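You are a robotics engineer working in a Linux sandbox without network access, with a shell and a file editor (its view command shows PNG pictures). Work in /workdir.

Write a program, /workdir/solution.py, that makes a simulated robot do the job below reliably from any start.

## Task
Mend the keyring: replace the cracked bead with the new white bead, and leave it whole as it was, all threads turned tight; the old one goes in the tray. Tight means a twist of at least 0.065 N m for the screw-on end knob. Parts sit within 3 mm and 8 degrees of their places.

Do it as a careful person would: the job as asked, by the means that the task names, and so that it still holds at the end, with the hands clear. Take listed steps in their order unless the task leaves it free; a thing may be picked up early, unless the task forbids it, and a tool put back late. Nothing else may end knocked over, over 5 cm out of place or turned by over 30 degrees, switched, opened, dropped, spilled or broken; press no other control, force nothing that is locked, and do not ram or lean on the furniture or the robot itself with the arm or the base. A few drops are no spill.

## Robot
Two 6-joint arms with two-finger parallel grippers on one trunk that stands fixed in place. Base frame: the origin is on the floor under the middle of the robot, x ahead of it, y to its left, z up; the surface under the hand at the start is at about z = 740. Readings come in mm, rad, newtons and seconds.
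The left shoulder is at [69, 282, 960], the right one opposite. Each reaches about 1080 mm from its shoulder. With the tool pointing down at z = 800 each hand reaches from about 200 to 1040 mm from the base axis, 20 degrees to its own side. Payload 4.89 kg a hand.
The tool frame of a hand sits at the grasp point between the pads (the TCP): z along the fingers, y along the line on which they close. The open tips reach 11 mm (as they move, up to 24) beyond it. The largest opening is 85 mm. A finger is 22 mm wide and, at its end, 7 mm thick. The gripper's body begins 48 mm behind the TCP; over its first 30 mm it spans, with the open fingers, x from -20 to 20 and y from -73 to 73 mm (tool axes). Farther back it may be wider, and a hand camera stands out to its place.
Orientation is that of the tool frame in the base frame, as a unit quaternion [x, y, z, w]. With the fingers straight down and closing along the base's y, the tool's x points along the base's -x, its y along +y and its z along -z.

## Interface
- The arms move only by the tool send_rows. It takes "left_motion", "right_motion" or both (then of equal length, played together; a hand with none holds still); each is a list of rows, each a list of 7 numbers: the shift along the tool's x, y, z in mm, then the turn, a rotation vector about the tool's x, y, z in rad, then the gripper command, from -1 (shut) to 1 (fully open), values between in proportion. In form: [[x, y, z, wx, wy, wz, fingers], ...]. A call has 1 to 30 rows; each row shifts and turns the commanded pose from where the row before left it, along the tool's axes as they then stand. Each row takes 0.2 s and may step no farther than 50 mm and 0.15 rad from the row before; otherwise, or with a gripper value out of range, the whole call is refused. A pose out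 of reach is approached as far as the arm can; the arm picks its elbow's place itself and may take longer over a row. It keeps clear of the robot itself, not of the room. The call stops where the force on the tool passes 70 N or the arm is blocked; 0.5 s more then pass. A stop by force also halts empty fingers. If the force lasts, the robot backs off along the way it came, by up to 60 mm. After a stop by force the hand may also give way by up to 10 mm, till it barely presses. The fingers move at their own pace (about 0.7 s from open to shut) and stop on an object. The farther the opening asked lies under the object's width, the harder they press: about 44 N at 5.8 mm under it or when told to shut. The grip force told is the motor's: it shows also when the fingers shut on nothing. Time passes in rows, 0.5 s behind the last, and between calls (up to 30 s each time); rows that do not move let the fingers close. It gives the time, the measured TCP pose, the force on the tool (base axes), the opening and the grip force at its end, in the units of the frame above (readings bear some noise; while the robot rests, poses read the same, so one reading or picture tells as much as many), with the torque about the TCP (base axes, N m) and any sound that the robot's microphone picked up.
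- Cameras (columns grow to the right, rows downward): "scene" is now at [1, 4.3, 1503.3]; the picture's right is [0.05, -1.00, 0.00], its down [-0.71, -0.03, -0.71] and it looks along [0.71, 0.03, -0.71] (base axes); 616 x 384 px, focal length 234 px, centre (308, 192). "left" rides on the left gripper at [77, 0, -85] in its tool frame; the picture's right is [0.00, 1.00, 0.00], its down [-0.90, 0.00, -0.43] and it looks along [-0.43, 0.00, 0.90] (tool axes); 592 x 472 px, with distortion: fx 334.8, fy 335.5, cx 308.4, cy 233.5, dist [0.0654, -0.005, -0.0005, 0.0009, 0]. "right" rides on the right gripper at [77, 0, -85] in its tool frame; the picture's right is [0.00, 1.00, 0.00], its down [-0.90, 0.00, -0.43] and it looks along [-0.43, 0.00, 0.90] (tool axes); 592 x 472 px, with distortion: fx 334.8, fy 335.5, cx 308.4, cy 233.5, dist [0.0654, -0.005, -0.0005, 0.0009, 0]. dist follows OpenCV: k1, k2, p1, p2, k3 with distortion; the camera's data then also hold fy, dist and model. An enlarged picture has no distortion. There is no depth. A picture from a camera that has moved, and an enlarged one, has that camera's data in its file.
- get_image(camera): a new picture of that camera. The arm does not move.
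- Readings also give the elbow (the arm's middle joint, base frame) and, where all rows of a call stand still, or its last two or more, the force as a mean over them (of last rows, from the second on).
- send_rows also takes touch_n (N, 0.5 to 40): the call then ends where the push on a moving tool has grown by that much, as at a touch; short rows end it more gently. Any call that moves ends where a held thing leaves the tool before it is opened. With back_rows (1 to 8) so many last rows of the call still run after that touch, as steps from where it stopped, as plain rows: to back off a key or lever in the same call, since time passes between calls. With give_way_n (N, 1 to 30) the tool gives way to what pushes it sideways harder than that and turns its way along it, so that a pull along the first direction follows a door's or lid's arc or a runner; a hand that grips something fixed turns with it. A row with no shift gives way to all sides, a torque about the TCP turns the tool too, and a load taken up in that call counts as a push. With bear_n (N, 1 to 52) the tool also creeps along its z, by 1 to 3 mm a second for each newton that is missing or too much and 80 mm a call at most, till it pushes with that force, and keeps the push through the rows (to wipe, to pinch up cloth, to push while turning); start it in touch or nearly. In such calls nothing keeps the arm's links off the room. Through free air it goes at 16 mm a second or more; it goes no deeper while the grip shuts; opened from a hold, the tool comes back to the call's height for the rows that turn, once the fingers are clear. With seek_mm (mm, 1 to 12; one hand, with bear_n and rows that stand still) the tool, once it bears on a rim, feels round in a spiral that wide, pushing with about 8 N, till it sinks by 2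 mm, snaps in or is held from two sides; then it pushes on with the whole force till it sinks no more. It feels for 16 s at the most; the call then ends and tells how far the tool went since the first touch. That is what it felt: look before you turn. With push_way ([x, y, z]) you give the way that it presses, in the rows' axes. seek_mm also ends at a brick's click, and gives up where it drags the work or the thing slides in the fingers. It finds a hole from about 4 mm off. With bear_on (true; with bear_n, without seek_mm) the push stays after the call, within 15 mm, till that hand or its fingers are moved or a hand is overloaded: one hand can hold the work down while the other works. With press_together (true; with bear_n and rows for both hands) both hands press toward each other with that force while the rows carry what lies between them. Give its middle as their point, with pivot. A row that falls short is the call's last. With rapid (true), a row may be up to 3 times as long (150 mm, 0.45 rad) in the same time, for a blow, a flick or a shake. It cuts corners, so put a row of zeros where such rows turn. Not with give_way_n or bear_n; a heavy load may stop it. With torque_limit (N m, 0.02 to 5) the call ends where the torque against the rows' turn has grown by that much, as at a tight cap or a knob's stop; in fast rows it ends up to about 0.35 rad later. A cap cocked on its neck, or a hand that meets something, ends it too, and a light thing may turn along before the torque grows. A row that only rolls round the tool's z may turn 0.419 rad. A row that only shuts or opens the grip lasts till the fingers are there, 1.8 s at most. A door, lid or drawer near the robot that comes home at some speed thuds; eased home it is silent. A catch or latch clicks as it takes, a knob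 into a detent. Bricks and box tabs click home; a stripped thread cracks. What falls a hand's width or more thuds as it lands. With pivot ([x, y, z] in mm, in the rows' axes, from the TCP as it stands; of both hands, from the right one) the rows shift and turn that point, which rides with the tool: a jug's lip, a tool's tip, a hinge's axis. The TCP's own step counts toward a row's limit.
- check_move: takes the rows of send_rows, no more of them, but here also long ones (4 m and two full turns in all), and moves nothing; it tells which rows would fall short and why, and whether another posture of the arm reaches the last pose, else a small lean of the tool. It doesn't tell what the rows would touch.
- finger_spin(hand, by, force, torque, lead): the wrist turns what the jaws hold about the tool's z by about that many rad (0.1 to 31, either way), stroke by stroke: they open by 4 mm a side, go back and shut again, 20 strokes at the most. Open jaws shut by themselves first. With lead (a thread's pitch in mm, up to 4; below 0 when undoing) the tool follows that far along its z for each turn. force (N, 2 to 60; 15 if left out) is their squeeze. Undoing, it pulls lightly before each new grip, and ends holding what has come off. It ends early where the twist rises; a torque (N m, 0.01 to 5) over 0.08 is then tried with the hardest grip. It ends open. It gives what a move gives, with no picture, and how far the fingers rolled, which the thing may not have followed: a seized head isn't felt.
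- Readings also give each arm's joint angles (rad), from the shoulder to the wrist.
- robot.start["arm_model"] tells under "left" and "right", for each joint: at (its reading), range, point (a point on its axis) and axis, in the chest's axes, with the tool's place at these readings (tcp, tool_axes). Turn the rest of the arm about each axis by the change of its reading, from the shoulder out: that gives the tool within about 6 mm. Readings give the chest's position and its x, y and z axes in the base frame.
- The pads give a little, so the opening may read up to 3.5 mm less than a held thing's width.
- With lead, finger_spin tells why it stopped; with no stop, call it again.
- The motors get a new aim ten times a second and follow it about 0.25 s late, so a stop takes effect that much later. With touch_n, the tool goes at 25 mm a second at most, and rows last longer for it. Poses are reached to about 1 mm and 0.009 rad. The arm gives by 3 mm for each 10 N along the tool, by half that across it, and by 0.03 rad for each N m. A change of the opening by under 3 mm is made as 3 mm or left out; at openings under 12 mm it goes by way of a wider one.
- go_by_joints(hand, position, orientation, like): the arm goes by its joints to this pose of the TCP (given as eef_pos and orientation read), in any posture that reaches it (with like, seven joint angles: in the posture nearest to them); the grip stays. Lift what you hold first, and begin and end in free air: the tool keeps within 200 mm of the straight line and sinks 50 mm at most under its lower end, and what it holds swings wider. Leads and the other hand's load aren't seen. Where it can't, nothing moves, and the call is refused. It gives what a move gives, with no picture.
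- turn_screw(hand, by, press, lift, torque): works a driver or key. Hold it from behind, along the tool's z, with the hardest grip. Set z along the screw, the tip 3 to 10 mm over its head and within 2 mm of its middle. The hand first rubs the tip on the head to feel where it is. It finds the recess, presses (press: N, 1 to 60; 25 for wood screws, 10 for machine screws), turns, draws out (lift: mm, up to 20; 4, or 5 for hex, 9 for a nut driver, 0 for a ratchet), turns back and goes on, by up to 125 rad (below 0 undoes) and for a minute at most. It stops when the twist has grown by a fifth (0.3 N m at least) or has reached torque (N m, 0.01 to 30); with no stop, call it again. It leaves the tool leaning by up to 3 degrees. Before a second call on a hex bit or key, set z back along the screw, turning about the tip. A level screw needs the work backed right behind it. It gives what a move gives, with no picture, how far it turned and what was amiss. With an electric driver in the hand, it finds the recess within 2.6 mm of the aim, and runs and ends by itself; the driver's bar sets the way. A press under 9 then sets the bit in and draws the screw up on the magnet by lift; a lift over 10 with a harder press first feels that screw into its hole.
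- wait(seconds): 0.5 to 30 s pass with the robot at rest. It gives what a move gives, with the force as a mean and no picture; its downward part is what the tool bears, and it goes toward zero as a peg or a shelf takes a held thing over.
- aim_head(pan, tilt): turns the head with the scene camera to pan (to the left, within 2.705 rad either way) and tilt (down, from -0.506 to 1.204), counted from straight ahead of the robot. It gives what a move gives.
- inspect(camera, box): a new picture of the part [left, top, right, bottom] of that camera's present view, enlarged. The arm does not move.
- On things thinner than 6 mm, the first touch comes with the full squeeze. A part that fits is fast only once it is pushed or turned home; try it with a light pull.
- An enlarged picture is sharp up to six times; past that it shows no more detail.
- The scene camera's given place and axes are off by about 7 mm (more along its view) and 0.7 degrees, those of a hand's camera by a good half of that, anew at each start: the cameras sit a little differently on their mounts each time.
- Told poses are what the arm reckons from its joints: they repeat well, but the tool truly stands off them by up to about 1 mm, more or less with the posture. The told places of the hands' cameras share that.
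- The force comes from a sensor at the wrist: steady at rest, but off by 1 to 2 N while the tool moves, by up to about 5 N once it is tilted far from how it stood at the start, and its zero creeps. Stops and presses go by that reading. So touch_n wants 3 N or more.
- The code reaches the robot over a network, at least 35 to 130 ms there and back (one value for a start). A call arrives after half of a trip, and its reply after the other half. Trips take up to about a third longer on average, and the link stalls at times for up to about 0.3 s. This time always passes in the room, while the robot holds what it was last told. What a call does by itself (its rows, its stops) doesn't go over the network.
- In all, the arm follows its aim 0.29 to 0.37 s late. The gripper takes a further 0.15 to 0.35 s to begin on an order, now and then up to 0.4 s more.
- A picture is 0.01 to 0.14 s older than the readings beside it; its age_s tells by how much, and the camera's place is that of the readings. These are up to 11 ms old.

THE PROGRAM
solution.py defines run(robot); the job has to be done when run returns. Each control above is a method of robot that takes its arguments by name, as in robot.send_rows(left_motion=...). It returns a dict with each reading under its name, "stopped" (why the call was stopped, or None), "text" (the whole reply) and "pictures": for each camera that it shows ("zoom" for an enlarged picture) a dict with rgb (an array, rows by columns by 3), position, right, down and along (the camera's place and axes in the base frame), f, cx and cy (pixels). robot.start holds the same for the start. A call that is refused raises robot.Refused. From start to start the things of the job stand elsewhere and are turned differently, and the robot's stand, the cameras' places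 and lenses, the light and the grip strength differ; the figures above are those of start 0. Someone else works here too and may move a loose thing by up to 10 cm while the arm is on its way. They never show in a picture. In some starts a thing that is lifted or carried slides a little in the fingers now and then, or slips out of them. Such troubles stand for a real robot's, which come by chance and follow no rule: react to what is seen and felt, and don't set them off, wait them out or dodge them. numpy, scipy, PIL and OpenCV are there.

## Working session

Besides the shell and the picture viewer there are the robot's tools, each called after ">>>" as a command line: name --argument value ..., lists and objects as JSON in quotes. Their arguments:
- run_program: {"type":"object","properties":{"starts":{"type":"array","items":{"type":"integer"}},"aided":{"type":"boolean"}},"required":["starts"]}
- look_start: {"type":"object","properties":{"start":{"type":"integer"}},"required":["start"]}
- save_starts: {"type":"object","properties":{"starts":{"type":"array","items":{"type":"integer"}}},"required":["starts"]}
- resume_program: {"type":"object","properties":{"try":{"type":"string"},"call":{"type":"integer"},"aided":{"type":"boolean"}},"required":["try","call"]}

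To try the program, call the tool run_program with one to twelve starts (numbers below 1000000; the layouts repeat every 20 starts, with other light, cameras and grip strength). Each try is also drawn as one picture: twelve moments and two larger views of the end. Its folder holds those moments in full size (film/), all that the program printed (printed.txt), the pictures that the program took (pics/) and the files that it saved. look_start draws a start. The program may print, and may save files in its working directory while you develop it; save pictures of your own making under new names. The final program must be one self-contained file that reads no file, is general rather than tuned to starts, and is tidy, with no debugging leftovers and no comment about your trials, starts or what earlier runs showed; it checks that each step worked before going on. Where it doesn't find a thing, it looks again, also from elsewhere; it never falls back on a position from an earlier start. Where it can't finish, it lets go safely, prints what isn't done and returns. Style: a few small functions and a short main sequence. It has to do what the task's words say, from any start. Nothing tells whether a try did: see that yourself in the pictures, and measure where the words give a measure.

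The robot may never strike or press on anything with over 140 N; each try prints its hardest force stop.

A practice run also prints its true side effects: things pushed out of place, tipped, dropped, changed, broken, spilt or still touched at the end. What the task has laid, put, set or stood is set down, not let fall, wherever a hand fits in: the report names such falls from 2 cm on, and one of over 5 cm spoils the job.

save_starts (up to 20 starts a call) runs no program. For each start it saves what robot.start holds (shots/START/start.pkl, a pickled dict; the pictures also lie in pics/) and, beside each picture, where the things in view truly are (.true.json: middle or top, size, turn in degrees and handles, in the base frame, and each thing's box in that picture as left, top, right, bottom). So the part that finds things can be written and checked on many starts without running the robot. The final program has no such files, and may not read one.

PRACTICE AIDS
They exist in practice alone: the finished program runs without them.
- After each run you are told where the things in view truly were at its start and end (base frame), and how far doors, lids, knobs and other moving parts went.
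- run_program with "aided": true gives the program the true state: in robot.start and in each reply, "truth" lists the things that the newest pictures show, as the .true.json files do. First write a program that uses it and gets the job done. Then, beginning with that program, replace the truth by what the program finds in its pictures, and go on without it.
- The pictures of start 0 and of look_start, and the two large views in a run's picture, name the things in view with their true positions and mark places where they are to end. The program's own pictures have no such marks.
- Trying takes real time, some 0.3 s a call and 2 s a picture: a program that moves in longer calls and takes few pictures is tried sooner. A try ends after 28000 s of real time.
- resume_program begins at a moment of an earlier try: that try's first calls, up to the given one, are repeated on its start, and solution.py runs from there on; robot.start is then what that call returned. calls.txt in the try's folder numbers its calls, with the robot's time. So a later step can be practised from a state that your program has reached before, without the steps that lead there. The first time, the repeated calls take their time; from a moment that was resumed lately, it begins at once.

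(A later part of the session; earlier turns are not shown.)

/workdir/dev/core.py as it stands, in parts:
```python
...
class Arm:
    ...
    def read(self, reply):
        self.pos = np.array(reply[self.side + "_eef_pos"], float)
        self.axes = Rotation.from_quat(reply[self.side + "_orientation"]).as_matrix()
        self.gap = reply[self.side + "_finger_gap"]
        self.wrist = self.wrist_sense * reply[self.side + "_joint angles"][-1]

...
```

```bash
cd /workdir; ls; diff dev/core.py dev/core_v4.py; wc -l dev/core.py dev/debug.py; cat dev/debug.py
```

```text
dev
pics
runs
shots
solution.py
start0
378c378
<     def sight_knob(self, sightings):
---
>     def sight_knob(self, sightings, reach):
381,382c381,382
<         view = self.arm.look(knob, 36)
<         fit, pixel = view.match([KNOB_SHAPES[0] * size for size in np.linspace(0.88, 1.16, 15)], knob, 27)
---
>         view = self.arm.look(knob, 30)
>         fit, pixel = view.match([KNOB_SHAPES[0] * size for size in np.linspace(0.88, 1.16, 15)], knob, reach)
409c409
<                 self.sight_knob(sightings)
---
>                 self.sight_knob(sightings, 20)
422c422
<             self.sight_knob(sightings)
---
>             self.sight_knob(sightings, 10)
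  825 dev/core.py
   65 dev/debug.py
  890 total


# ---------------- dev logging ----------------
import contextlib, traceback, pickle, functools
np.set_printoptions(suppress=True, precision=2, linewidth=200)
_S = dict(depth=0, t=0, truth=None, log=[], stack=[], n=0)
def _f(x):
    if isinstance(x, Part): return x.name
    if isinstance(x, np.ndarray): return str(x.round(2)) if x.size <= 6 else f'<{np.arctan2(-x[0, 1], x[1, 1]):.2f},{np.arccos(min(1, -x[2, 2])):.2f}>' if x.shape == (3, 3) else '.'
    if isinstance(x, (float, np.floating)): return f'{x:.2f}'
    if isinstance(x, tuple): return '(' + ','.join(map(_f, x)) + ')'
    if isinstance(x, list):
        for k, v in globals().items():
            if v is x: return k
        return f'[{len(x)}]'
    if isinstance(x, View): return 'view'
    return str(x)
def _wrap(cls, name, post=None):
    fn = getattr(cls, name)
    @functools.wraps(fn)
    def w(self, *a, **k):
        _S['depth'] += 1; _S['stack'].append(name + ''.join(':' + x.name for x in a if isinstance(x, Part))); out = '!'
        try:
            out = _S['out'] = fn(self, *a, **k); return out
        finally:
            _S['depth'] -= 1; _S['stack'].pop()
            print(' ' * _S['depth'] + f"{name}({','.join(map(_f, a))}) -> {_f(out)}", f"t={_S['t']} #{_S['n']}", post(self, a) if post else '')
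    setattr(cls, name, w)
_NAMES = {'end knob': 'screw', 'bicone': 'large', 'rondelle': 'gold', 'white bead': 'white', 'cracked bead': 'crack', 'bar': 'keyring bar'}
def _true(m, name):
    c = [t for t in _S['truth'] or [] if t['name'].startswith(_NAMES[name]) and 'centre' in t]
    if not c: return ''
    t = min(c, key=lambda t: np.linalg.norm(t['centre'] - m.arm.pos))
    return f"TRUE {t['centre']} yaw {t['yaw']} tilt {t['tilt']}"
def _state(m, a):
    names = [x.name for x in a if isinstance(x, Part)] or ['bar']
    return f"pos {m.arm.pos} res {m.arm.pos - m.arm.aim} gap {m.arm.gap} tip {_f(m.tip)} grasp {_f(getattr(m, 'grasp', None))} " + _true(m, names[0])
for _c in (Bench, Mender):
    for _n, _v in list(vars(_c).items()):
        if callable(_v) and _n not in ('__init__', 'travel', 'stow', 'lookouts', 'calibrate', 'stroke', 'room_for_hand', 'carrying', 'release', 'empty_hand'): _wrap(_c, _n, _state)
_wrap(Bench, 'calibrate', lambda m, a: f"tip {m.tip} mount {m.arm.mount[:3]} {np.degrees(m.arm.mount[3:])} miss " + str(np.ravel([(View(p, m.arm.mount).project(m.tip + UP * .5) - px) / View(p).scale(m.tip) for p, px in a[0]])))
_wrap(Mender, 'stroke', lambda m, a: f"M {_S['M']} " + _state(m, [KNOB]))
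_wrap(Arm, 'grip', lambda s, a: f"gap {s.gap} F {_S['F']} M {_S['M']}")
_wrap(View, 'match', lambda v, a: f"OFF {abs(_S['out'][1] - v.project(a[1])).max() / v.scale(a[1]):.1f} IN {'/'.join(_S['stack'][-2:])}"); _wrap(View, 'patches', lambda v, a: str([np.linalg.norm(np.diff(c[:3], axis=0), axis=1).round() for c in _S['out']])); _wrap(View, 'blobs')
_wrap(Arm, 'feel_down', lambda s, a: f"pos {s.pos} F {_S['F']}")
class _Robot:
    def __init__(s, r): s._r = r; s.start = r.start; s.Refused = r.Refused
    def __getattr__(s, name):
        def call(**k):
            r = getattr(s._r, name)(**k); _S['n'] += 1
            _S['t'] = r.get('t', _S['t']); _S['truth'] = r.get('truth')
            if name == 'send_rows': _S['F'], _S['M'] = [r[('left' if 'left_motion' in k else 'right') + w] for w in ('_force', '_torque')]
            if name == 'send_rows' and ('sound' in r['text'].lower() or 'heard' in r['text'].lower() or (r['stopped'] and 'asked' not in r['stopped'])): print('The call', _S['n'], r['stopped'], [l for l in r['text'].splitlines() if 'sound' in l.lower() or 'heard' in l.lower()])
            if name == 'inspect':
                p = dict(r['pictures']['zoom']); p['rgb'] = None
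                _S['log'].append(dict(tag='/'.join(_S['stack']), n=_S['n'], pic=p, truth=r.get('truth')))
            return r
        return call
_run = run
def run(robot):
    with open('out.txt', 'w', buffering=1) as f, contextlib.redirect_stdout(f):
        try: _run(_Robot(robot))
        except Exception: traceback.print_exc(file=f)
    pickle.dump(_S['log'], open('log.pkl', 'wb'))
    print(''.join(l[:130].rstrip() + '\n' for l in open('out.txt') if l.startswith(('Tr', 'The')) or 'Error' in l)[-600:])
```

```bash
cd /workdir; sed -n 1,420p dev/core.py
```

```text
"""Mend the keyring with one hand: unscrew the knob, stand the upper parts on the board, put the
cracked bead in the tray, thread the white bead and the parts back on, and screw the knob tight.

Lengths are in mm and angles in rad; places are in the base frame unless stated otherwise.
"""
from collections import namedtuple
from contextlib import suppress

import cv2
import numpy as np
from scipy.optimize import least_squares
from scipy.spatial.transform import Rotation

UP = np.array([0.0, 0.0, 1.0])
NO_CLUTTER = np.empty((0, 3))
TABLE_Z = 740  # only for the first look; heights are then measured by sight and touch
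FINGER_ENDS = 23.7  # how far the nearly shut fingers reach beyond the TCP
OPEN_GAP = 30
MOST_LEAN = 1.08  # how far the hand can lean back, camera uppermost, with its fingers at the board
YAWS = sorted(np.arange(-5, 6) * 0.3, key=abs)
STROKE = 5.6  # one roll of the wrist from end to end
STROKE_LEAD = 0.45  # how far the knob travels on its thread in one stroke
SNUG_NM, TIGHT_NM = 0.07, 0.135  # torque limits; sensor noise trips them early, hence the margin over 0.065
KNOB_OVER_HOLDER, HOLDER_HEIGHT = 78.5, 32
TRAY_WIDTH, TRAY_HEIGHT, TRAY_FLOOR = 75, 20, 4
LEAFLET_SIDE = 140  # this far left of the keyring the board has ended, and the leaflet may stand
LEAST_FIT = 0.43  # how well a loose part's outline must fit the picture

# Fingers, links, body and camera of the hand: middle and half size of each box, in the tool frame.
HAND_BOXES = np.array([[(0, 0, 0), (11, 24, 24)], [(0, 0, -20), (14, 36, 18)], [(0, 0, -40), (20, 52, 24)],
                       [(0, 0, -80), (20, 68, 39)], [(0, 0, -160), (42, 42, 89)], [(73, 0, -95), (32, 23, 32)]])

# Colours as tests on a pixel's blueness, greenness and lightness relative to the board (see tone).
COLOURS = {
    "gold": lambda blue, green, light: (blue < -0.45) & (green > 0.1),
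    "blue": lambda blue, green, light: blue > 0.65,
    "white": lambda blue, green, light: (blue > 0.03) & (blue + light / 2 > 0.1) & (abs(green) < 0.1),
    "slate": lambda blue, green, light: (blue > 0.2) & (light < -0.1),
    "pale": lambda blue, green, light: (blue > -0.15) & (green > -0.15),
    "red": lambda blue, green, light: (blue < -0.6) & (green < -0.25),
}


def lathe(rings, sides=32, turn=0.0):
    """Corner points of an upright round solid, given as rings of (radius, height)."""
    t = turn + np.arange(sides) * 2 * np.pi / sides
    return np.vstack([np.c_[r * np.cos(t), r * np.sin(t), np.full(sides, z)] for r, z in rings])


BEAD_SHAPES = [lathe([(8.3, -8.5), (9.55, -5.5), (9.55, 5.5), (8.3, 8.5)])]
RONDELLE_SHAPES = [lathe([(6.5, -4), (6.85, -2.5), (6.85, 2.5), (6.5, 4)])]
KNOB_SHAPES = [lathe([(6.8, -6.5), (7, -6), (7, 1.5), (5.9, 4.8), (3, 6.5)])]
BICONE_SHAPES = [np.r_[lathe([(4, -9), (9.05, -2.8), (9.05, 2.8), (4, 9)], 8, turn + np.pi / 8),
                       lathe([(6.8, -6.1), (6.8, 6.1)], 8, turn)] for turn in np.arange(8) * np.pi / 32]
HOLE_SHAPES = [lathe([(1.8, 0)])]
TIP_SHAPES = [lathe([(1.25, -4), (1.25, -1.25), (1.05, -0.6), (0.6, -0.15)])]

# seat: height of the part's middle on the bar, from the bar's tip. bite: of its middle over the finger ends.
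# tilts: the angles at which it can rest when it has tipped over.
Part = namedtuple("Part", "name colour shapes width height seat bite tilts")
KNOB = Part("end knob", "gold", KNOB_SHAPES, 14, 13, 0.5, 5.0, (1.57, -1.57))
BICONE = Part("bicone", "blue", BICONE_SHAPES, 17, 18, -15.0, 6.0, (1.57, 1.0, -1.0))
RONDELLE = Part("rondelle", "gold", RONDELLE_SHAPES, 14, 8, -28.0, 3.0, (1.57,))
CRACKED = Part("cracked bead", "white", BEAD_SHAPES, 19, 17, -40.5, 6.0, (1.57,))
WHITE = CRACKED._replace(name="white bead")


class Setback(Exception):
    """A step did not work as expected."""


def require(condition, complaint):
    if not condition:
        raise Setback(complaint)


def at_height(place, z):
    return np.array([place[0], place[1], z])


def apart(a, b):
    """Level distance between places."""
    return np.linalg.norm((a - b)[..., :2], axis=-1)


def heading(start, end):
    return np.arctan2(end[1] - start[1], end[0] - start[0])


def hand_down(yaw=0.0, lean=0.0):
    """Tool axes with the fingers down, turned by yaw and pointing away from the camera by lean."""
    return Rotation.from_euler("yz", [-lean, yaw]).as_matrix() @ np.diag([-1.0, 1.0, -1.0])


def resting_poses(part):
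    """The ways a part can rest: (tilt, the hand's yaw that has its top toward the camera), and its shapes."""
    poses, shapes = [(0, 0)] * len(part.shapes), list(part.shapes)
    for tilt in part.tilts:
        for yaw in np.arange(-12, 12) * np.pi / 24:
            tipping = Rotation.from_euler("yz", [-tilt, yaw])
            shape = tipping.apply(part.shapes[0])
            poses.append((abs(tilt), heading(tipping.apply(UP), UP)))
            shapes.append(shape - UP * (shape[:, 2].min() + part.height / 2))
    return poses, shapes


def tone(rgb, blur=1.0):
    """Blueness, greenness and lightness on a log scale, so that light and colour cast only add to them."""
    r, g, b = cv2.split(np.log(cv2.GaussianBlur(np.float32(rgb), (0, 0), blur) + 8))
    return np.dstack([b - r, g - (r + b) / 2, (r + g + b) / 3])


class View:
    """An undistorted picture; mount is the error of the camera's told place and axes."""

    def __init__(self, picture, mount=np.zeros(6)):
        self.picture, self.rgb, self.f = picture, picture["rgb"], picture["f"]
        self.centre = np.array([picture["cx"], picture["cy"]])
        told = np.array([picture["right"], picture["down"], picture["along"]])
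        self.origin = picture["position"] + mount[:3] @ told
        self.axes = Rotation.from_rotvec(mount[3:]).as_matrix() @ told

    def project(self, points):
        local = (points - self.origin) @ self.axes.T
        return self.centre + self.f * local[..., :2] / local[..., 2:]

    def on_plane(self, pixels, z):
        rays = (pixels - self.centre) / self.f @ self.axes[:2] + self.axes[2]
        return self.origin + rays * (z - self.origin[2]) / rays[..., 2:]

    def scale(self, place):
        """Pixels per mm at a place."""
        return float(self.f / ((place - self.origin) @ self.axes[2]))

    def mask(self, colour, board_tone):
        return np.uint8(COLOURS[colour](*cv2.split(tone(self.rgb) - board_tone)))

    def tone_round(self, place, radius):
        """The usual tone on a level circle round a place."""
        ring = self.project(place + lathe([(radius, 0)], 200))
        ring = ring[((ring > 0) & (ring < self.rgb.shape[1::-1])).all(1)].astype(int)
        return np.median(tone(self.rgb)[ring[:, 1], ring[:, 0]], axis=0)

    def patches(self, colour, board_tone, z, least, most):
        """Corners of each level rectangle of a colour whose sides are between least and most."""
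        mask = cv2.morphologyEx(self.mask(colour, board_tone), cv2.MORPH_OPEN, np.ones((3, 3)))
        contours = cv2.findContours(mask, cv2.RETR_EXTERNAL, cv2.CHAIN_APPROX_SIMPLE)[0]
        boxes = [cv2.minAreaRect(np.float32(self.on_plane(c[:, 0], z)[:, :2])) for c in contours]
        return [np.c_[cv2.boxPoints(b), np.full(4, z)] for b in boxes if least < min(b[1]) and max(b[1]) < most]

    def past_fingers(self):
        """The pixels of a hand camera's whole view that the fingers leave free."""
        rows, columns = np.indices(self.rgb.shape[:2])
        return rows - self.centre[1] < self.f * np.where(abs(columns - self.centre[0]) < 0.33 * self.f, 0.04, 0.22)

    def blobs(self, colour, board_tone, z):
        """Places of the small blobs of a colour that stand out from the board."""
        ground = tone(cv2.medianBlur(self.rgb, 71))
        blue, green, light = cv2.split(ground - board_tone)
        on_board = (blue < 0.15) & (abs(green) < 0.15) & (light > -0.9) & self.past_fingers()
        mask = np.float32(self.mask(colour, ground))
        size = 3 * self.scale(self.on_plane(self.centre, z))
        score = (cv2.GaussianBlur(mask, (0, 0), size) - cv2.GaussianBlur(mask, (0, 0), 4 * size)) * on_board
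        places = []
        while len(places) < 8 and score.max() > 0.35:
            pixel = cv2.minMaxLoc(score)[3]
            places.append(self.on_plane(np.array(pixel), z))
            cv2.circle(score, pixel, int(4 * size), 0, -1)
        return places

    def clutter(self):
        """The pixels that show anything but a plain surface."""
        detail = np.linalg.norm(tone(self.rgb, 1.2) - tone(self.rgb, 3), axis=2)
        return detail > max(0.03, 5 * np.median(detail[self.past_fingers()]))

    def outline(self, solid, count=64):
        """Evenly spaced pixels on a convex solid's outline, and the outline's direction at each."""
        hull = cv2.convexHull(np.float32(self.project(solid)))[:, 0]
        sides = np.roll(hull, -1, 0) - hull
        lengths = np.hypot(*sides.T)
        ends = np.cumsum(lengths)
        steps = (np.arange(count) + 0.5) / count * ends[-1]
        k = np.searchsorted(ends, steps)
        along = sides[k] / lengths[k, None]
        return hull[k] + along * (steps - ends[k] + lengths[k])[:, None], along

    def edges(self, scale):
        """Structure tensor of the picture, scaled so that faint and strong edges both peak near 1."""
        dy, dx = np.gradient(tone(self.rgb, max(1.0, 0.22 * scale)) * scale, axis=(0, 1))
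        tensor = np.dstack([(dy * dy).sum(2), -2 * (dx * dy).sum(2), (dx * dx).sum(2)])
        power = tensor[..., 0] + tensor[..., 2] + 0.06 ** 2
        crest = cv2.dilate(power, cv2.getStructuringElement(cv2.MORPH_ELLIPSE, (int(scale) | 1,) * 2))
        return tensor / (power ** (5 / 6) * crest ** (1 / 6))[..., None]

    def slide(self, edges, shape, place, reach):
        """Slide a shape's outline over the edges near a place; give the best fit (0 to 1) and its pixel."""
        scale, middle, shift = self.scale(place), self.project(place), np.zeros(2)
        pixels, along = self.outline(shape + place)
        if shape is TIP_SHAPES[0]:  # the bar runs on downward, so only its upper end has an outline
            foot = self.project(place + UP * shape[:, 2].min())
            upper = (pixels - foot) @ (middle - foot) > 0
            pixels, along = pixels[upper], along[upper]
        weights = along[:, [0, 0, 1]] * along[:, [0, 1, 1]]
        for span, step in ((reach, 0.3), (0.3, 0.04)):
            shifts = shift + scale * np.mgrid[-span:span:step, -span:span:step].reshape(2, -1).T
            samples = cv2.remap(edges, np.float32(shifts[:, None] + pixels), None, cv2.INTER_LINEAR)
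            fits = (np.einsum("spk,pk->sp", samples, weights) ** 3).mean(1)
            shift = shifts[fits.argmax()]
        return fits.max(), middle + shift

    def match_each(self, shapes, place, reach):
        edges = self.edges(self.scale(place))
        fits, pixels = zip(*(self.slide(edges, shape, place, reach) for shape in shapes))
        return np.array(fits), pixels

    def match(self, shapes, place, reach):
        """Fit and pixel of whichever shape fits best."""
        fits, pixels = self.match_each(shapes, place, reach)
        return fits.max(), pixels[fits.argmax()]


class Arm:
    """One arm with its gripper and camera. pos and axes are as measured, aim and aim_axes as commanded."""

    def __init__(self, robot, side):
        self.robot, self.side, self.mount = robot, side, np.zeros(6)
        model, self.camera = robot.start["arm_model"][side], View(robot.start["pictures"][side])
        self.base = robot.start["chest position"] + np.dot(model["point"][0], robot.start["chest axes"])
        self.wrist_sense = np.sign(np.dot(model["axis"][-1], model["tool_axes"][2]))
        self.read(robot.start)
        self.home, self.home_axes = self.aim, self.aim_axes = self.pos, self.axes
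        self.opening = OPEN_GAP

    def read(self, reply):
        self.pos = np.array(reply[self.side + "_eef_pos"], float)
        self.axes = Rotation.from_quat(reply[self.side + "_orientation"]).as_matrix()
        self.gap = reply[self.side + "_finger_gap"]
        self.wrist = self.wrist_sense * reply[self.side + "_joint angles"][-1]

    def motion(self, steps):
        return {self.side + "_motion": [[*map(float, step), self.opening / 42.5 - 1] for step in steps]}

    def send(self, steps, **limit):
        """Play the steps; tell whether the limit on force or torque ended them."""
        for first in range(0, len(steps), 30):
            reply = self.robot.send_rows(**self.motion(steps[first:first + 30]), **limit)
            self.read(reply)
            if reply["stopped"]:
                self.aim, self.aim_axes = self.pos, self.axes
                require(limit and "asked" in reply["stopped"], reply["stopped"])
                return True
        return False

    def steps_to(self, pos, axes, stride, swing=0.14):
        shift, turn = pos - self.aim, Rotation.from_matrix(self.aim_axes.T @ axes).as_rotvec()
        n = int(max(np.linalg.norm(shift) / stride, np.linalg.norm(turn) / swing)) + 1
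        return [np.r_[shift @ self.aim_axes @ Rotation.from_rotvec(turn * i / n).as_matrix(), turn] / n
                for i in range(n)]

    def go(self, pos, axes=None, stride=40, **limit):
        axes = self.aim_axes if axes is None else axes
        steps = self.steps_to(pos, axes, stride)
        self.aim, self.aim_axes = pos, axes
        touched = self.send(steps, **limit)
        if np.linalg.norm(self.pos - self.aim) > 6:
            self.aim, self.aim_axes = self.pos, self.axes
            raise Setback("the arm fell short")
        return touched

    def reaches(self, pos, axes):
        """Whether the arm reaches a pose with a little to spare."""
        spare = at_height(pos - self.base, 0) * 10 / apart(pos, self.base)
        return "short" not in self.robot.check_move(**self.motion(self.steps_to(pos + spare, axes, 4000, 4)))["text"]

    def descend(self, pos):
        """Go down through what should be free air."""
        require(not self.go(pos, stride=5, touch_n=5), "the hand met something on its way down")

    def feel_down(self, z):
        """Creep down to a height; tell whether a touch came first."""
        return self.go(at_height(self.aim, z), stride=0.7, touch_n=3)

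    def roll_to(self, wrist, rate=0.4, **limit):
        """Roll the wrist to an angle from the middle of its range, clockwise as seen from above."""
        angle = wrist - self.wrist
        n = int(abs(angle) / rate) + 1
        self.aim_axes = self.aim_axes @ Rotation.from_rotvec(UP * angle).as_matrix()
        return self.send([[0, 0, 0, 0, 0, angle / n]] * n + [np.zeros(6)], **limit)

    def grip(self, opening):
        if opening != self.opening:
            self.opening = opening
            self.send(np.zeros((3, 6)))

    def look(self, place=None, radius=22):
        """The hand camera's whole view, or an enlarged one of a place."""
        height, width = self.camera.rgb.shape[:2]
        box = np.array([0, 0, width, height])
        if place is not None:
            as_at_start = self.home + self.home_axes @ ((place - self.pos) @ self.axes)
            pixel, half = self.camera.project(as_at_start), max(40, radius * self.camera.scale(as_at_start))
            pixel = np.clip(pixel, half, box[2:] - half)
            box = np.r_[pixel - half, pixel + half]
        reply = self.robot.inspect(camera=self.side, box=[int(edge) for edge in box])
        return View(reply["pictures"]["zoom"], self.mount)

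    def sight(self, shapes, place, reach, least=0.5):
        """Where a shape is seen near a place and at its height, or None."""
        view = self.look(place)
        fit, pixel = view.match(shapes, place, reach)
        return view.on_plane(pixel, place[2]) if fit > least else None


class Bench:
    """What is known of the things on the board, and the ways to look for them."""

    def __init__(self, robot):
        self.robot = robot
        self.arms = [Arm(robot, "right"), Arm(robot, "left")]
        self.places = {}  # where each loose part was last seen
        self.tip = self.holder = self.tray = self.board_z = self.board_tone = self.open_board = None

    def travel(self, place, axes=hand_down(), over_tip=48):
        """Go over a place, above everything on the board."""
        z = self.tip[2] + over_tip
        if self.arm.aim[2] < z - 1:
            self.arm.go(at_height(self.arm.aim, min(z, self.tip[2] + 48)), stride=15)
        self.arm.go(at_height(place, z), axes)

    def stow(self, arm):
        arm.go(at_height(arm.aim, max(arm.aim[2], TABLE_Z + 320)))
        arm.go(arm.base + [440, 0, 170], hand_down())

    def lookouts(self):
        """Bring the camera to three high places in turn, which together overlook the board."""
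        back = at_height(self.arm.base - self.tip, 0) / apart(self.arm.base, self.tip)
        self.travel(self.tip + 130 * back, over_tip=185)
        for wrist in (-1.5, 0, 1.5):
            self.arm.roll_to(wrist)
            yield

    def spot_holder(self, view, near):
        """Take the holder, and from it the bar, from a view if it shows there."""
        patches = view.patches("slate", self.board_tone, self.board_z + HOLDER_HEIGHT, 42, 120)
        patches = [corners for corners in patches if apart(corners.mean(0), near) < 200]
        if patches:
            self.holder = min(patches, key=lambda corners: apart(corners.mean(0), near))
            self.tip = self.holder.mean(0) + UP * (KNOB_OVER_HOLDER - KNOB.seat)
        return bool(patches)

    def spot_from_head(self):
        """Find the red tray with the head camera, and the holder beside it."""
        self.board_z = TABLE_Z
        height, width = self.robot.start["pictures"]["scene"]["rgb"].shape[:2]
        whole = np.array([0, 0, width, height])
        for pan in (0, 0.6, -0.6):
            self.robot.aim_head(pan=pan, tilt=0.8)
            view = View(self.robot.inspect(camera="scene", box=whole.tolist())["pictures"]["zoom"])
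            for corners in view.patches("red", 0, TABLE_Z + TRAY_HEIGHT, 45, 110):
                tray = corners.mean(0)
                pixel, half = view.project(tray), 240 * view.scale(tray)
                box = np.clip(np.r_[pixel - half, pixel + half], 0, whole[[2, 3, 2, 3]]).astype(int)
                near = View(self.robot.inspect(camera="scene", box=box.tolist())["pictures"]["zoom"])
                self.board_tone = near.tone_round(at_height(tray, TABLE_Z), 60)
                if self.spot_holder(near, tray):
                    return
        raise Setback("the tray and the keyring's holder are not in sight")

    def find_holder(self):
        for _ in self.lookouts():
            view = self.arm.look()
            self.board_tone = view.tone_round(at_height(self.tip, self.board_z), 80)
            if self.spot_holder(view, self.tip):
                return
        raise Setback("the keyring's holder is not in sight")

    def sight_knob(self, sightings):
        """Add the knob's pixel to the sightings; several sizes are tried, as its distance is still unsure."""
        knob = self.tip + UP * KNOB.seat
        view = self.arm.look(knob, 36)
        fit, pixel = view.match([KNOB_SHAPES[0] * size for size in np.linspace(0.88, 1.16, 15)], knob, 27)
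        if fit > 0.55:
            sightings.append((view.picture, pixel))

    def calibrate(self, sightings, height_spread):
        """Solve for the knob's place and the camera's mounting error from all sightings of the knob."""
        guess = np.r_[self.tip + UP * KNOB.seat, np.zeros(6)]
        spread = np.array([50, 50, height_spread, 3, 3, 5, 0.008, 0.008, 0.008])

        def misses(x):
            views = [(View(picture, x[3:]), pixel) for picture, pixel in sightings]
            return np.ravel([(view.project(x[:3]) - pixel) / view.scale(x[:3]) for view, pixel in views])

        require(len(sightings) >= 2, "the end knob is not in sight")
        x = least_squares(lambda x: np.r_[misses(x) / 0.2, (x - guess) / spread], guess, x_scale=spread).x
        require(abs(misses(x)).max() < 1.5, "the sightings of the end knob disagree")
        self.tip, self.arm.mount = x[:3] - UP * KNOB.seat, x[3:]

    def find_keyring(self):
        """Choose the arm that reaches the keyring, and measure the keyring's place with that arm."""
        for arm in self.arms:
            self.stow(arm)
        self.spot_from_head()
        for self.arm in self.arms:
            self.find_holder()
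            sightings = []
            for _ in self.lookouts():
                self.sight_knob(sightings)
            self.calibrate(sightings, 10)
            if self.arm.reaches(self.tip + UP * 55, hand_down()):
                return self.measure_keyring(sightings)
            self.stow(self.arm)
        raise Setback("the keyring is out of reach")

    def measure_keyring(self, sightings):
        """Sight the knob from all round, and touch its top."""
        arm = self.arm
        self.travel(self.tip, over_tip=55)
        for wrist in (2.4, 0.8, -0.8, -2.4):
```

```bash
cd /workdir; sed -n 420,1100p dev/core.py
```

```text
        for wrist in (2.4, 0.8, -0.8, -2.4):
            arm.roll_to(wrist)
            self.sight_knob(sightings)
        require(len(sightings) >= 6, "the end knob is not seen from all sides")
        self.calibrate(sightings, 10)
        arm.roll_to(0)
        arm.grip(0)
        touch_over_tip = KNOB.seat + KNOB.height / 2 + FINGER_ENDS
        arm.descend(self.tip + UP * (touch_over_tip + 12))
        require(arm.feel_down(arm.aim[2] - 24), "the end knob is not felt where it is seen")
        self.tip[2] = arm.pos[2] - touch_over_tip
        self.calibrate(sightings, 0.01)
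        self.board_z = self.tip[2] + KNOB.seat - KNOB_OVER_HOLDER - HOLDER_HEIGHT
        self.holder += at_height(self.tip, self.board_z + HOLDER_HEIGHT) - self.holder.mean(0)
        self.travel(self.tip)
        arm.grip(OPEN_GAP)

    def sight_tip(self, axes=hand_down()):
        """Hover over the bare bar and measure its tip anew, as the bar has play in its slot."""
        self.travel(self.tip - at_height(axes[:, 2] * FINGER_ENDS, 0), axes)
        tip = self.arm.sight(TIP_SHAPES, self.tip, 4, 0.55)
        if tip is None:
            self.find_holder()
            self.travel(self.tip, axes, over_tip=60)
            tip = self.arm.sight(TIP_SHAPES, self.tip, 8, 0.55)
        require(tip is not None, "the bar's tip is not in sight")
        self.tip = tip

    def sight_on_bar(self, part):
        """Where the part is if it sits uppermost at its seat on the bar, or None."""
        self.travel(self.tip)
        seat = self.tip + UP * part.seat
        place = self.arm.sight(part.shapes, seat, 5, 0.55)
        return place if place is not None and apart(place, seat) < 3.5 else None

    def identify(self, part, place):
        """The part's exact place if its shape and colour show on the board near this place, or None."""
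        view = self.arm.look(place)
        fit, pixel = view.match(resting_poses(part)[1], place, 8)
        if fit < LEAST_FIT or fit < view.match(KNOB_SHAPES + RONDELLE_SHAPES + BEAD_SHAPES, place, 8)[0]:
            return None
        place = view.on_plane(pixel, place[2])
        return place if COLOURS[part.colour](*view.tone_round(place, 5) - view.tone_round(place, 17)) else None

    def other_places(self, part):
        return [place for name, place in self.places.items() if name != part.name]

    def spot_part(self, part, view, *guesses):
        """Look for a part at the guesses and at the blobs in a view; tell whether it was found."""
        last = self.places.get(part.name, self.tip)
        blobs = view.blobs(part.colour, self.board_tone, self.board_z + part.height / 2)
        keyring = view.on_plane(view.project(np.linspace(self.holder.mean(0), self.tip, 20)), self.board_z)
        others = np.vstack([keyring, *self.other_places(part)])
        for blob in sorted([*guesses, *blobs], key=lambda blob: apart(blob, last)):
            in_tray = self.tray is not None and apart(blob, self.tray) < TRAY_WIDTH / 2
            if apart(others, blob).min() > 12 and blob[1] < self.tip[1] + LEAFLET_SIDE and not in_tray:
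                place = self.identify(part, blob)
                if place is not None:
                    self.places[part.name] = place
                    return True
        return False

    def find_part(self, part):
        found = any(self.spot_part(part, self.arm.look()) for _ in self.lookouts())
        require(found, f"the {part.name} is not in sight")

    def find_tray(self):
        for _ in self.lookouts():
            rim_z = self.board_z + TRAY_HEIGHT
            for corners in self.arm.look().patches("red", self.board_tone, rim_z, TRAY_WIDTH - 10, TRAY_WIDTH + 20):
                self.tray = at_height(corners.mean(0), self.board_z + TRAY_FLOOR)
                return
        raise Setback("the tray is not in sight")

    def tray_holds_bead(self):
        """Whether a pale patch as large as a bead shows inside the tray's red."""
        view = self.arm.look(self.tray, 60)
        contours = cv2.findContours(view.mask("red", self.board_tone), cv2.RETR_EXTERNAL, cv2.CHAIN_APPROX_SIMPLE)[0]
        require(contours, "the tray is not in sight")
        inside = cv2.fillPoly(np.zeros(view.rgb.shape[:2], np.uint8), [max(contours, key=cv2.contourArea)], 1)
        return (inside & view.mask("pale", self.board_tone)).sum() / view.scale(self.tray) ** 2 > 120

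    def room_for_hand(self, tcp, axes, clutter=NO_CLUTTER):
        """Least distance from the hand in this pose to the holder, the keyring, the leaflet's side and clutter."""
        rim = np.linspace(self.holder, np.roll(self.holder, 1, 0), 20).reshape(-1, 3)
        keyring = self.tip + lathe([(10, -depth) for depth in range(0, 80, 8)], 8)
        fence = at_height(self.tip, self.board_z) + np.mgrid[-250:250:20, LEAFLET_SIDE:200:20, :120:20].T
        local = (np.r_[rim, keyring, fence.reshape(-1, 3), clutter] - tcp) @ axes
        return min((abs(local - middle) - half).max(1).min() for middle, half in HAND_BOXES)

    def free_spot(self, part, axes):
        """A plain spot on the board that is in reach and has room for the open hand."""
        self.travel(self.tip)
        view = self.arm.look()
        grid = at_height(self.tip, self.board_z) + np.mgrid[-200:200, -200:200, 0:1].T[0]
        plain = np.uint8(~view.clutter() & view.past_fingers())
        plain = cv2.remap(plain, np.float32(view.project(grid)), None, cv2.INTER_NEAREST)
        for place in self.other_places(part):
            plain[apart(grid, place) < 24] = 0
        room = cv2.distanceTransform(plain * (apart(grid, self.tip) < 190), cv2.DIST_L2, 5)
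        _, labels, stats, _ = cv2.connectedComponentsWithStats(np.uint8(room > 10))
        require(len(stats) > 1, "the board is not in sight")
        board = labels == 1 + stats[1:, cv2.CC_STAT_AREA].argmax()
        self.open_board = grid[board].mean(0)
        room *= board & (apart(grid, self.arm.base) < apart(self.tip, self.arm.base))
        cost = apart(grid, self.open_board) - 8 * np.minimum(room, 27)
        for spot in grid[room > 15][cost[room > 15].argsort()][::7]:
            if all(self.room_for_hand(spot - a[:, 2] * FINGER_ENDS, a) > 12 for a in (axes, hand_down())):
                return spot
        raise Setback("there is no free spot on the board")

    def choose_axes(self, place, grasp, choices, clutter=NO_CLUTTER):
        """The first tool axes in reach that bring the grasp point to a place with the hand clear."""
        for axes in sorted(choices, key=lambda axes: -min(self.room_for_hand(place - axes @ grasp, axes, clutter), 3)):
            if self.arm.reaches(at_height(place - axes @ grasp, self.tip[2] + 48), axes):
                return axes
        raise Setback("the place is out of reach")

    def hover(self, part, grasp, choices, clutter=NO_CLUTTER):
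        """Go over a loose part with the first tool axes that suit; give those axes."""
        axes = self.choose_axes(self.places[part.name], grasp, choices, clutter)
        self.travel(self.places[part.name] - axes @ grasp, axes)
        return axes

    def survey(self, part, grasp, choices):
        """Find a loose part anew, as it may have been moved; give the clutter round it."""
        for search in (part.name not in self.places, True):
            if search:
                self.find_part(part)
            self.hover(part, grasp, choices)
            view = self.arm.look()
            if self.spot_part(part, view, self.places[part.name]):
                clutter = view.on_plane(np.argwhere(view.clutter() & view.past_fingers())[:, ::-1], self.board_z + 8)
                return clutter[apart(clutter, self.places[part.name]) > 20]
        raise Setback(f"the {part.name} does not stay in sight")

    def examine(self, part):
        """Come down close over a loose part; give the resting pose that fits both a high and a close view."""
        place, (poses, shapes) = self.places[part.name], resting_poses(part)
        high_fits = self.arm.look(place).match_each(shapes, place, 3)[0]
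        self.arm.descend(at_height(self.arm.aim, place[2] + 48))
        view = self.arm.look(place)
        fits, pixels = view.match_each(shapes, place, 3)
        upright = np.array(poses)[:, 0] == 0
        top = view.on_plane(pixels[fits[upright].argmax()], place[2]) + UP * part.height / 2
        hole_on_top = 0.1 if part is KNOB else 2 * view.match(HOLE_SHAPES, top, 1.2)[0] - 0.8
        best = (fits + high_fits + hole_on_top * upright).argmax()
        require(fits[best] > LEAST_FIT, f"the {part.name} has moved")
        self.places[part.name] = view.on_plane(pixels[best], place[2])
        return poses[best]


class Mender(Bench):
    """The steps of the job."""

    def __init__(self, robot):
        super().__init__(robot)
        self.held = None  # the loose part that the fingers last closed on
        self.grasp = None  # its middle, in the tool frame
        self.upright = None  # the tool axes at which it stands as it stood

    def carrying(self):
        return self.held is not None and self.arm.gap > self.arm.opening + 1.5

    def release(self):
        self.arm.grip(OPEN_GAP)
        self.held = None

    def close_on(self, part, place, axes):
        self.arm.grip(part.width + 4)
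        self.arm.grip(part.width - 4.5)
        require(-2.5 < self.arm.gap - part.width < 6, f"the {part.name} is not between the fingers")
        self.held, self.grasp, self.upright = part, (place - self.arm.pos) @ self.arm.axes * [1, 0, 1], axes

    def check_grasp(self, part):
        """See that the part is still held; give how far it seems to have shifted, in the tool frame."""
        require(self.carrying(), f"the {part.name} slipped from the fingers")
        expected = self.arm.pos + self.arm.axes @ self.grasp
        place = self.arm.sight(part.shapes, expected, 7, 0.35)
        require(place is not None, f"the {part.name} has turned in the fingers")
        return (place - expected) @ self.arm.axes

    def lower(self, place):
        """Lower the held part till it rests; give how far its middle then is over the place."""
        tcp = place - self.arm.aim_axes @ self.grasp
        if not self.arm.go(at_height(tcp, min(tcp[2] + 6, self.arm.aim[2])), stride=5, touch_n=4):
            self.arm.feel_down(tcp[2] - 6)
        return self.arm.pos[2] - tcp[2]

    def stroke(self, start, end, rise, **how):
        """Take a new hold of the knob and turn it; give the angle at which a torque limit ended it, or None."""
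        self.arm.grip(23)
        self.arm.roll_to(start)
        self.arm.grip(0)
        require(abs(self.arm.gap - KNOB.width) < 2.5, "the end knob is not between the fingers")
        self.arm.go(self.arm.aim + UP * rise)
        return abs(self.arm.wrist - start) if self.arm.roll_to(end, **how) else None

    def unscrew(self):
        """Undo the knob till it lifts off while the bicone under it stays down."""
        arm = self.arm
        self.travel(self.tip)
        grasp = UP * (FINGER_ENDS - KNOB.bite)
        arm.descend(self.tip + UP * KNOB.seat + grasp)
        for count in range(1, 15):
            self.stroke(STROKE / 2, -STROKE / 2, 0.4 if count <= 8 else 0)
            if count >= 8:
                arm.go(arm.aim + UP * 14, stride=4)
                if self.bicone_stayed():
                    self.held, self.grasp, self.upright = KNOB, grasp, hand_down()
                    return arm.roll_to(0)
                arm.go(arm.aim - UP * 14, stride=2, touch_n=5)
        raise Setback("the end knob does not come off")

    def bicone_stayed(self):
        seat = self.tip + UP * BICONE.seat
        view = self.arm.look(seat)
        column, row = view.project(seat + self.arm.axes[:, 0] * 4).astype(int)
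        half = int(2 * view.scale(seat))
        return view.mask("blue", self.board_tone)[row - half:row + half, column - half:column + half].mean() > 0.4

    def take(self, part):
        """Take a part off the bar, or from the board if it has got there."""
        self.release()
        if part is not KNOB:
            self.sight_tip()
        place = self.sight_on_bar(part)
        if place is None:
            return self.pick(part)
        if part is KNOB:
            return self.unscrew()
        tcp = place + UP * (FINGER_ENDS - part.bite)
        self.arm.descend(tcp + UP * 5)
        self.arm.feel_down(tcp[2])
        self.close_on(part, place, hand_down())
        self.arm.go(at_height(self.arm.aim, self.tip[2] + 48), stride=6)

    def pick(self, part):
        """Pick a part up from the board; one that goes back on the bar is first stood on its end."""
        grasp = UP * (FINGER_ENDS - part.bite)
        choices = [hand_down(yaw, lean) for lean in (0, 0.2, 0.4) for yaw in YAWS]
        for _ in range(5):
            clutter = self.survey(part, grasp, choices)
            axes = self.hover(part, grasp, choices, clutter)
            tilt, yaw = self.examine(part)
            if not tilt or part is CRACKED:
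                return self.grab(part, grasp, axes)
            self.stand_up(part, tilt, yaw, clutter)
        raise Setback(f"the {part.name} does not stand up")

    def grab(self, part, grasp, axes):
        """Feel for the board beside a loose part, and close on the part with the finger ends just clear."""
        arm, place = self.arm, self.places[part.name]
        tcp = place - axes @ grasp
        touch_z = self.board_z + abs(axes[2]) @ [11, 0, FINGER_ENDS]
        arm.descend(at_height(tcp, touch_z + 6))
        require(arm.feel_down(touch_z - 7), "the board is not felt under the fingers")
        arm.go(at_height(tcp, arm.pos[2] + max(0.7, tcp[2] - touch_z)), axes)
        self.close_on(part, place, axes)

    def stand_up(self, part, tilt, yaw, clutter):
        """Set a tipped part on its end; where the hand cannot take it squarely, only turn it to suit the hand."""
        grasp = np.array([-2.5, 0, FINGER_ENDS - 3])
        most = 0.5 if part is BICONE else 0.2  # parts with broad ends settle the rest of the way by themselves
        square = hand_down(yaw, min(tilt - MOST_LEAN, most))
        askew = [hand_down(near, lean) for lean in (0, 0.2) for near in sorted(YAWS, key=lambda y: abs(y - yaw))]
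        axes = self.hover(part, grasp, [square, *askew] if abs(yaw) < 1.8 else askew, clutter)
        self.grab(part, grasp, axes)
        if axes is square:
            self.set_aside(part, [hand_down(aside, -MOST_LEAN) for aside in np.linspace(-1.5, -3, 6)])
        else:
            self.set_aside(part, [hand_down(np.clip(2 * heading(axes[:, 0], UP) - yaw, -1.8, 1.8)), hand_down()])
        self.travel(self.tip)

    def set_aside(self, part, choices=()):
        """Set the held part on a free spot of the board, as it stood unless other tool axes are given."""
        place = self.free_spot(part, hand_down() if choices else self.upright) + UP * part.height / 2
        axes = self.choose_axes(place, self.grasp, choices or [self.upright])
        self.places[part.name] = place
        self.travel(place - axes @ self.grasp, axes)
        require(self.carrying(), f"the {part.name} slipped from the fingers")
        require(self.lower(place) < 7, f"something lies under the {part.name}")
        self.release()
        self.arm.go(self.arm.aim + UP * 30, axes, stride=10)

    def empty_hand(self):
        if self.carrying():
            self.set_aside(self.held)
        self.release()

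    def remove(self, part):
        """Take a part off and stand it on the board."""
        if not self.carrying():
            self.take(part)
        self.set_aside(part)
        require(self.identify(part, self.places[part.name]) is not None, f"the {part.name} is not on the board")

    def discard(self, part):
        """Take a part off and set it down in the tray."""
        self.empty_hand()
        self.find_tray()
        if self.tray_holds_bead():
            return
        self.take(part)
        place = self.tray + UP * part.height / 2
        yaws = heading(self.open_board, self.tray) + np.array([0, 0.2, 0.4, -0.2, 0.6, -0.4, -0.6])
        choices = [hand_down(yaw, lean) for lean in np.arange(7) * 0.12 for yaw in yaws]
        axes = self.choose_axes(place, self.grasp, choices)
        self.travel(place - axes @ self.grasp, axes)
        view = self.arm.look(self.tray, 80)
        red = view.on_plane(np.argwhere(view.mask("red", self.board_tone))[:, ::-1], place[2])
        require(len(red) > 500 and np.percentile(apart(red, self.tray), 90) < 0.8 * TRAY_WIDTH, "the tray has moved")
        require(self.carrying(), f"the {part.name} slipped from the fingers")
        require(self.lower(place) < 10, f"the {part.name} does not reach the tray's floor")
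        self.release()
        self.arm.go(self.arm.aim + UP * 80, axes, stride=10)
        require(self.tray_holds_bead(), f"the {part.name} is not in the tray")

    def thread(self, part):
        """Bring the held part's hole over the bar's tip and slide it down to its seat."""
        arm, axes = self.arm, self.upright
        self.sight_tip(axes)
        shift = self.check_grasp(part)
        require(np.linalg.norm(shift) < 3.5, f"the {part.name} has slid in the fingers")
        self.grasp += shift * [0.5, 1, 0]  # along x, one view cannot tell a shift from a change of height
        on_tip = self.tip + UP * part.height / 2 - axes @ self.grasp
        for nudge in ((0, 0, 0), (1.5, 0, 0), (-1.5, 0, 0), (0, 1.5, 0), (0, -1.5, 0), (3, 0, 0), (-3, 0, 0)):
            arm.go(on_tip + nudge + UP * 8, axes, stride=4)
            arm.feel_down(on_tip[2] - 6)
            if arm.pos[2] < on_tip[2] - (2 if part is KNOB else 5):
                break
        else:
            raise Setback(f"the {part.name} does not go onto the bar")
        if part is not KNOB:
            require(self.lower(self.tip + nudge + UP * part.seat) < 4, f"the {part.name} sticks on the bar")
        self.release()

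    def refit(self, part):
        """Fetch a part from the board and put it on the bar."""
        self.empty_hand()
        if self.sight_on_bar(part) is None:
            self.pick(part)
            self.thread(part)
            require(self.sight_on_bar(part) is not None, f"the {part.name} is not at its seat")
        del self.places[part.name]

    def tighten(self):
        """Screw the knob down till a fresh hold meets the full twist almost at once."""
        arm = self.arm
        seat_z = self.tip[2] + KNOB.seat + FINGER_ENDS - KNOB.bite
        self.release()
        self.travel(self.tip)
        arm.descend(at_height(self.tip, seat_z + 3))
        stop = None
        for _ in range(20):
            if stop is None:
                rise = -STROKE_LEAD if arm.aim[2] > seat_z - 0.5 else 0
                stop = self.stroke(-STROKE / 2, STROKE / 2, rise, torque_limit=SNUG_NM)
            else:
                stop = self.stroke(-1.1, 1.1, 0, rate=0.08, torque_limit=TIGHT_NM)
                if stop is not None and stop < 0.45:
                    break
        else:
            raise Setback("the end knob does not come tight")
        arm.grip(OPEN_GAP)
        arm.go(arm.aim + UP * 20, stride=5)
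        require(self.sight_on_bar(KNOB) is not None, "the end knob is not at its seat")

    def withdraw(self):
        """Let go of what is held where it is borne, and take the hand clear."""
        with suppress(Setback):
            self.empty_hand()
        with suppress(Setback):
            if self.carrying():
                self.lower(at_height(self.arm.aim + self.arm.aim_axes @ self.grasp, self.board_z))
            self.release()
            if self.tip is not None:
                next(self.lookouts())


def persist(step, *parts):
    """Do a step, beginning it anew after each setback."""
    for _ in range(4):
        try:
            return step(*parts)
        except Setback as setback:
            print(f"Trying again: {setback}.")
    return step(*parts)


def run(robot):
    mender = Mender(robot)
    to_do = [("find the keyring", mender.find_keyring),
             ("find the white bead", mender.find_part, WHITE),
             *((f"take off the {part.name}", mender.remove, part) for part in (KNOB, BICONE, RONDELLE)),
             ("put the cracked bead in the tray", mender.discard, CRACKED),
             *((f"put on the {part.name}", mender.refit, part) for part in (WHITE, RONDELLE, BICONE, KNOB)),
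             ("tighten the end knob", mender.tighten)]
    try:
        while to_do:
            persist(*to_do[0][1:])
            del to_do[0]
        print("The keyring is mended and the cracked bead is in the tray.")
    except (Setback, robot.Refused) as setback:
        print(f"The job stops, as {setback}. Not done: {', '.join(step[0] for step in to_do)}.")
    mender.withdraw()
```

```bash
cd /workdir; cat dev/core.py dev/debug.py > solution.py; python -c "import ast;ast.parse(open('solution.py').read())"; ls runs | tail -5; cat dev/show.sh
```

```text
026_start555550
026_start585
026_start706
026_start829
026_start951
#!/bin/bash
# show.sh RUN FROM TO [extra exclude]
grep -v "match(\|blobs(\|grip(\|sight_\|spot_part\|survey(\|choose_axes\|pick(\|refit(\|grab(\|${4:-zzzz}" /workdir/runs/$1/out.txt | awk -v a=$2 -v b=$3 '{n=0; if (match($0,/#[0-9]+/)) n=substr($0,RSTART+1,RLENGTH-1)+0; if(n) m=n; if(m>=a&&m<=b) print}' | sed 's/res \[[^]]*\] //; s/tip \[[^]]*\] //; s/grasp \[[^]]*\] //; s/TRUE \[[0-9. ,]*805.0\].*//; s/  */ /g' | cut -c1-190
```

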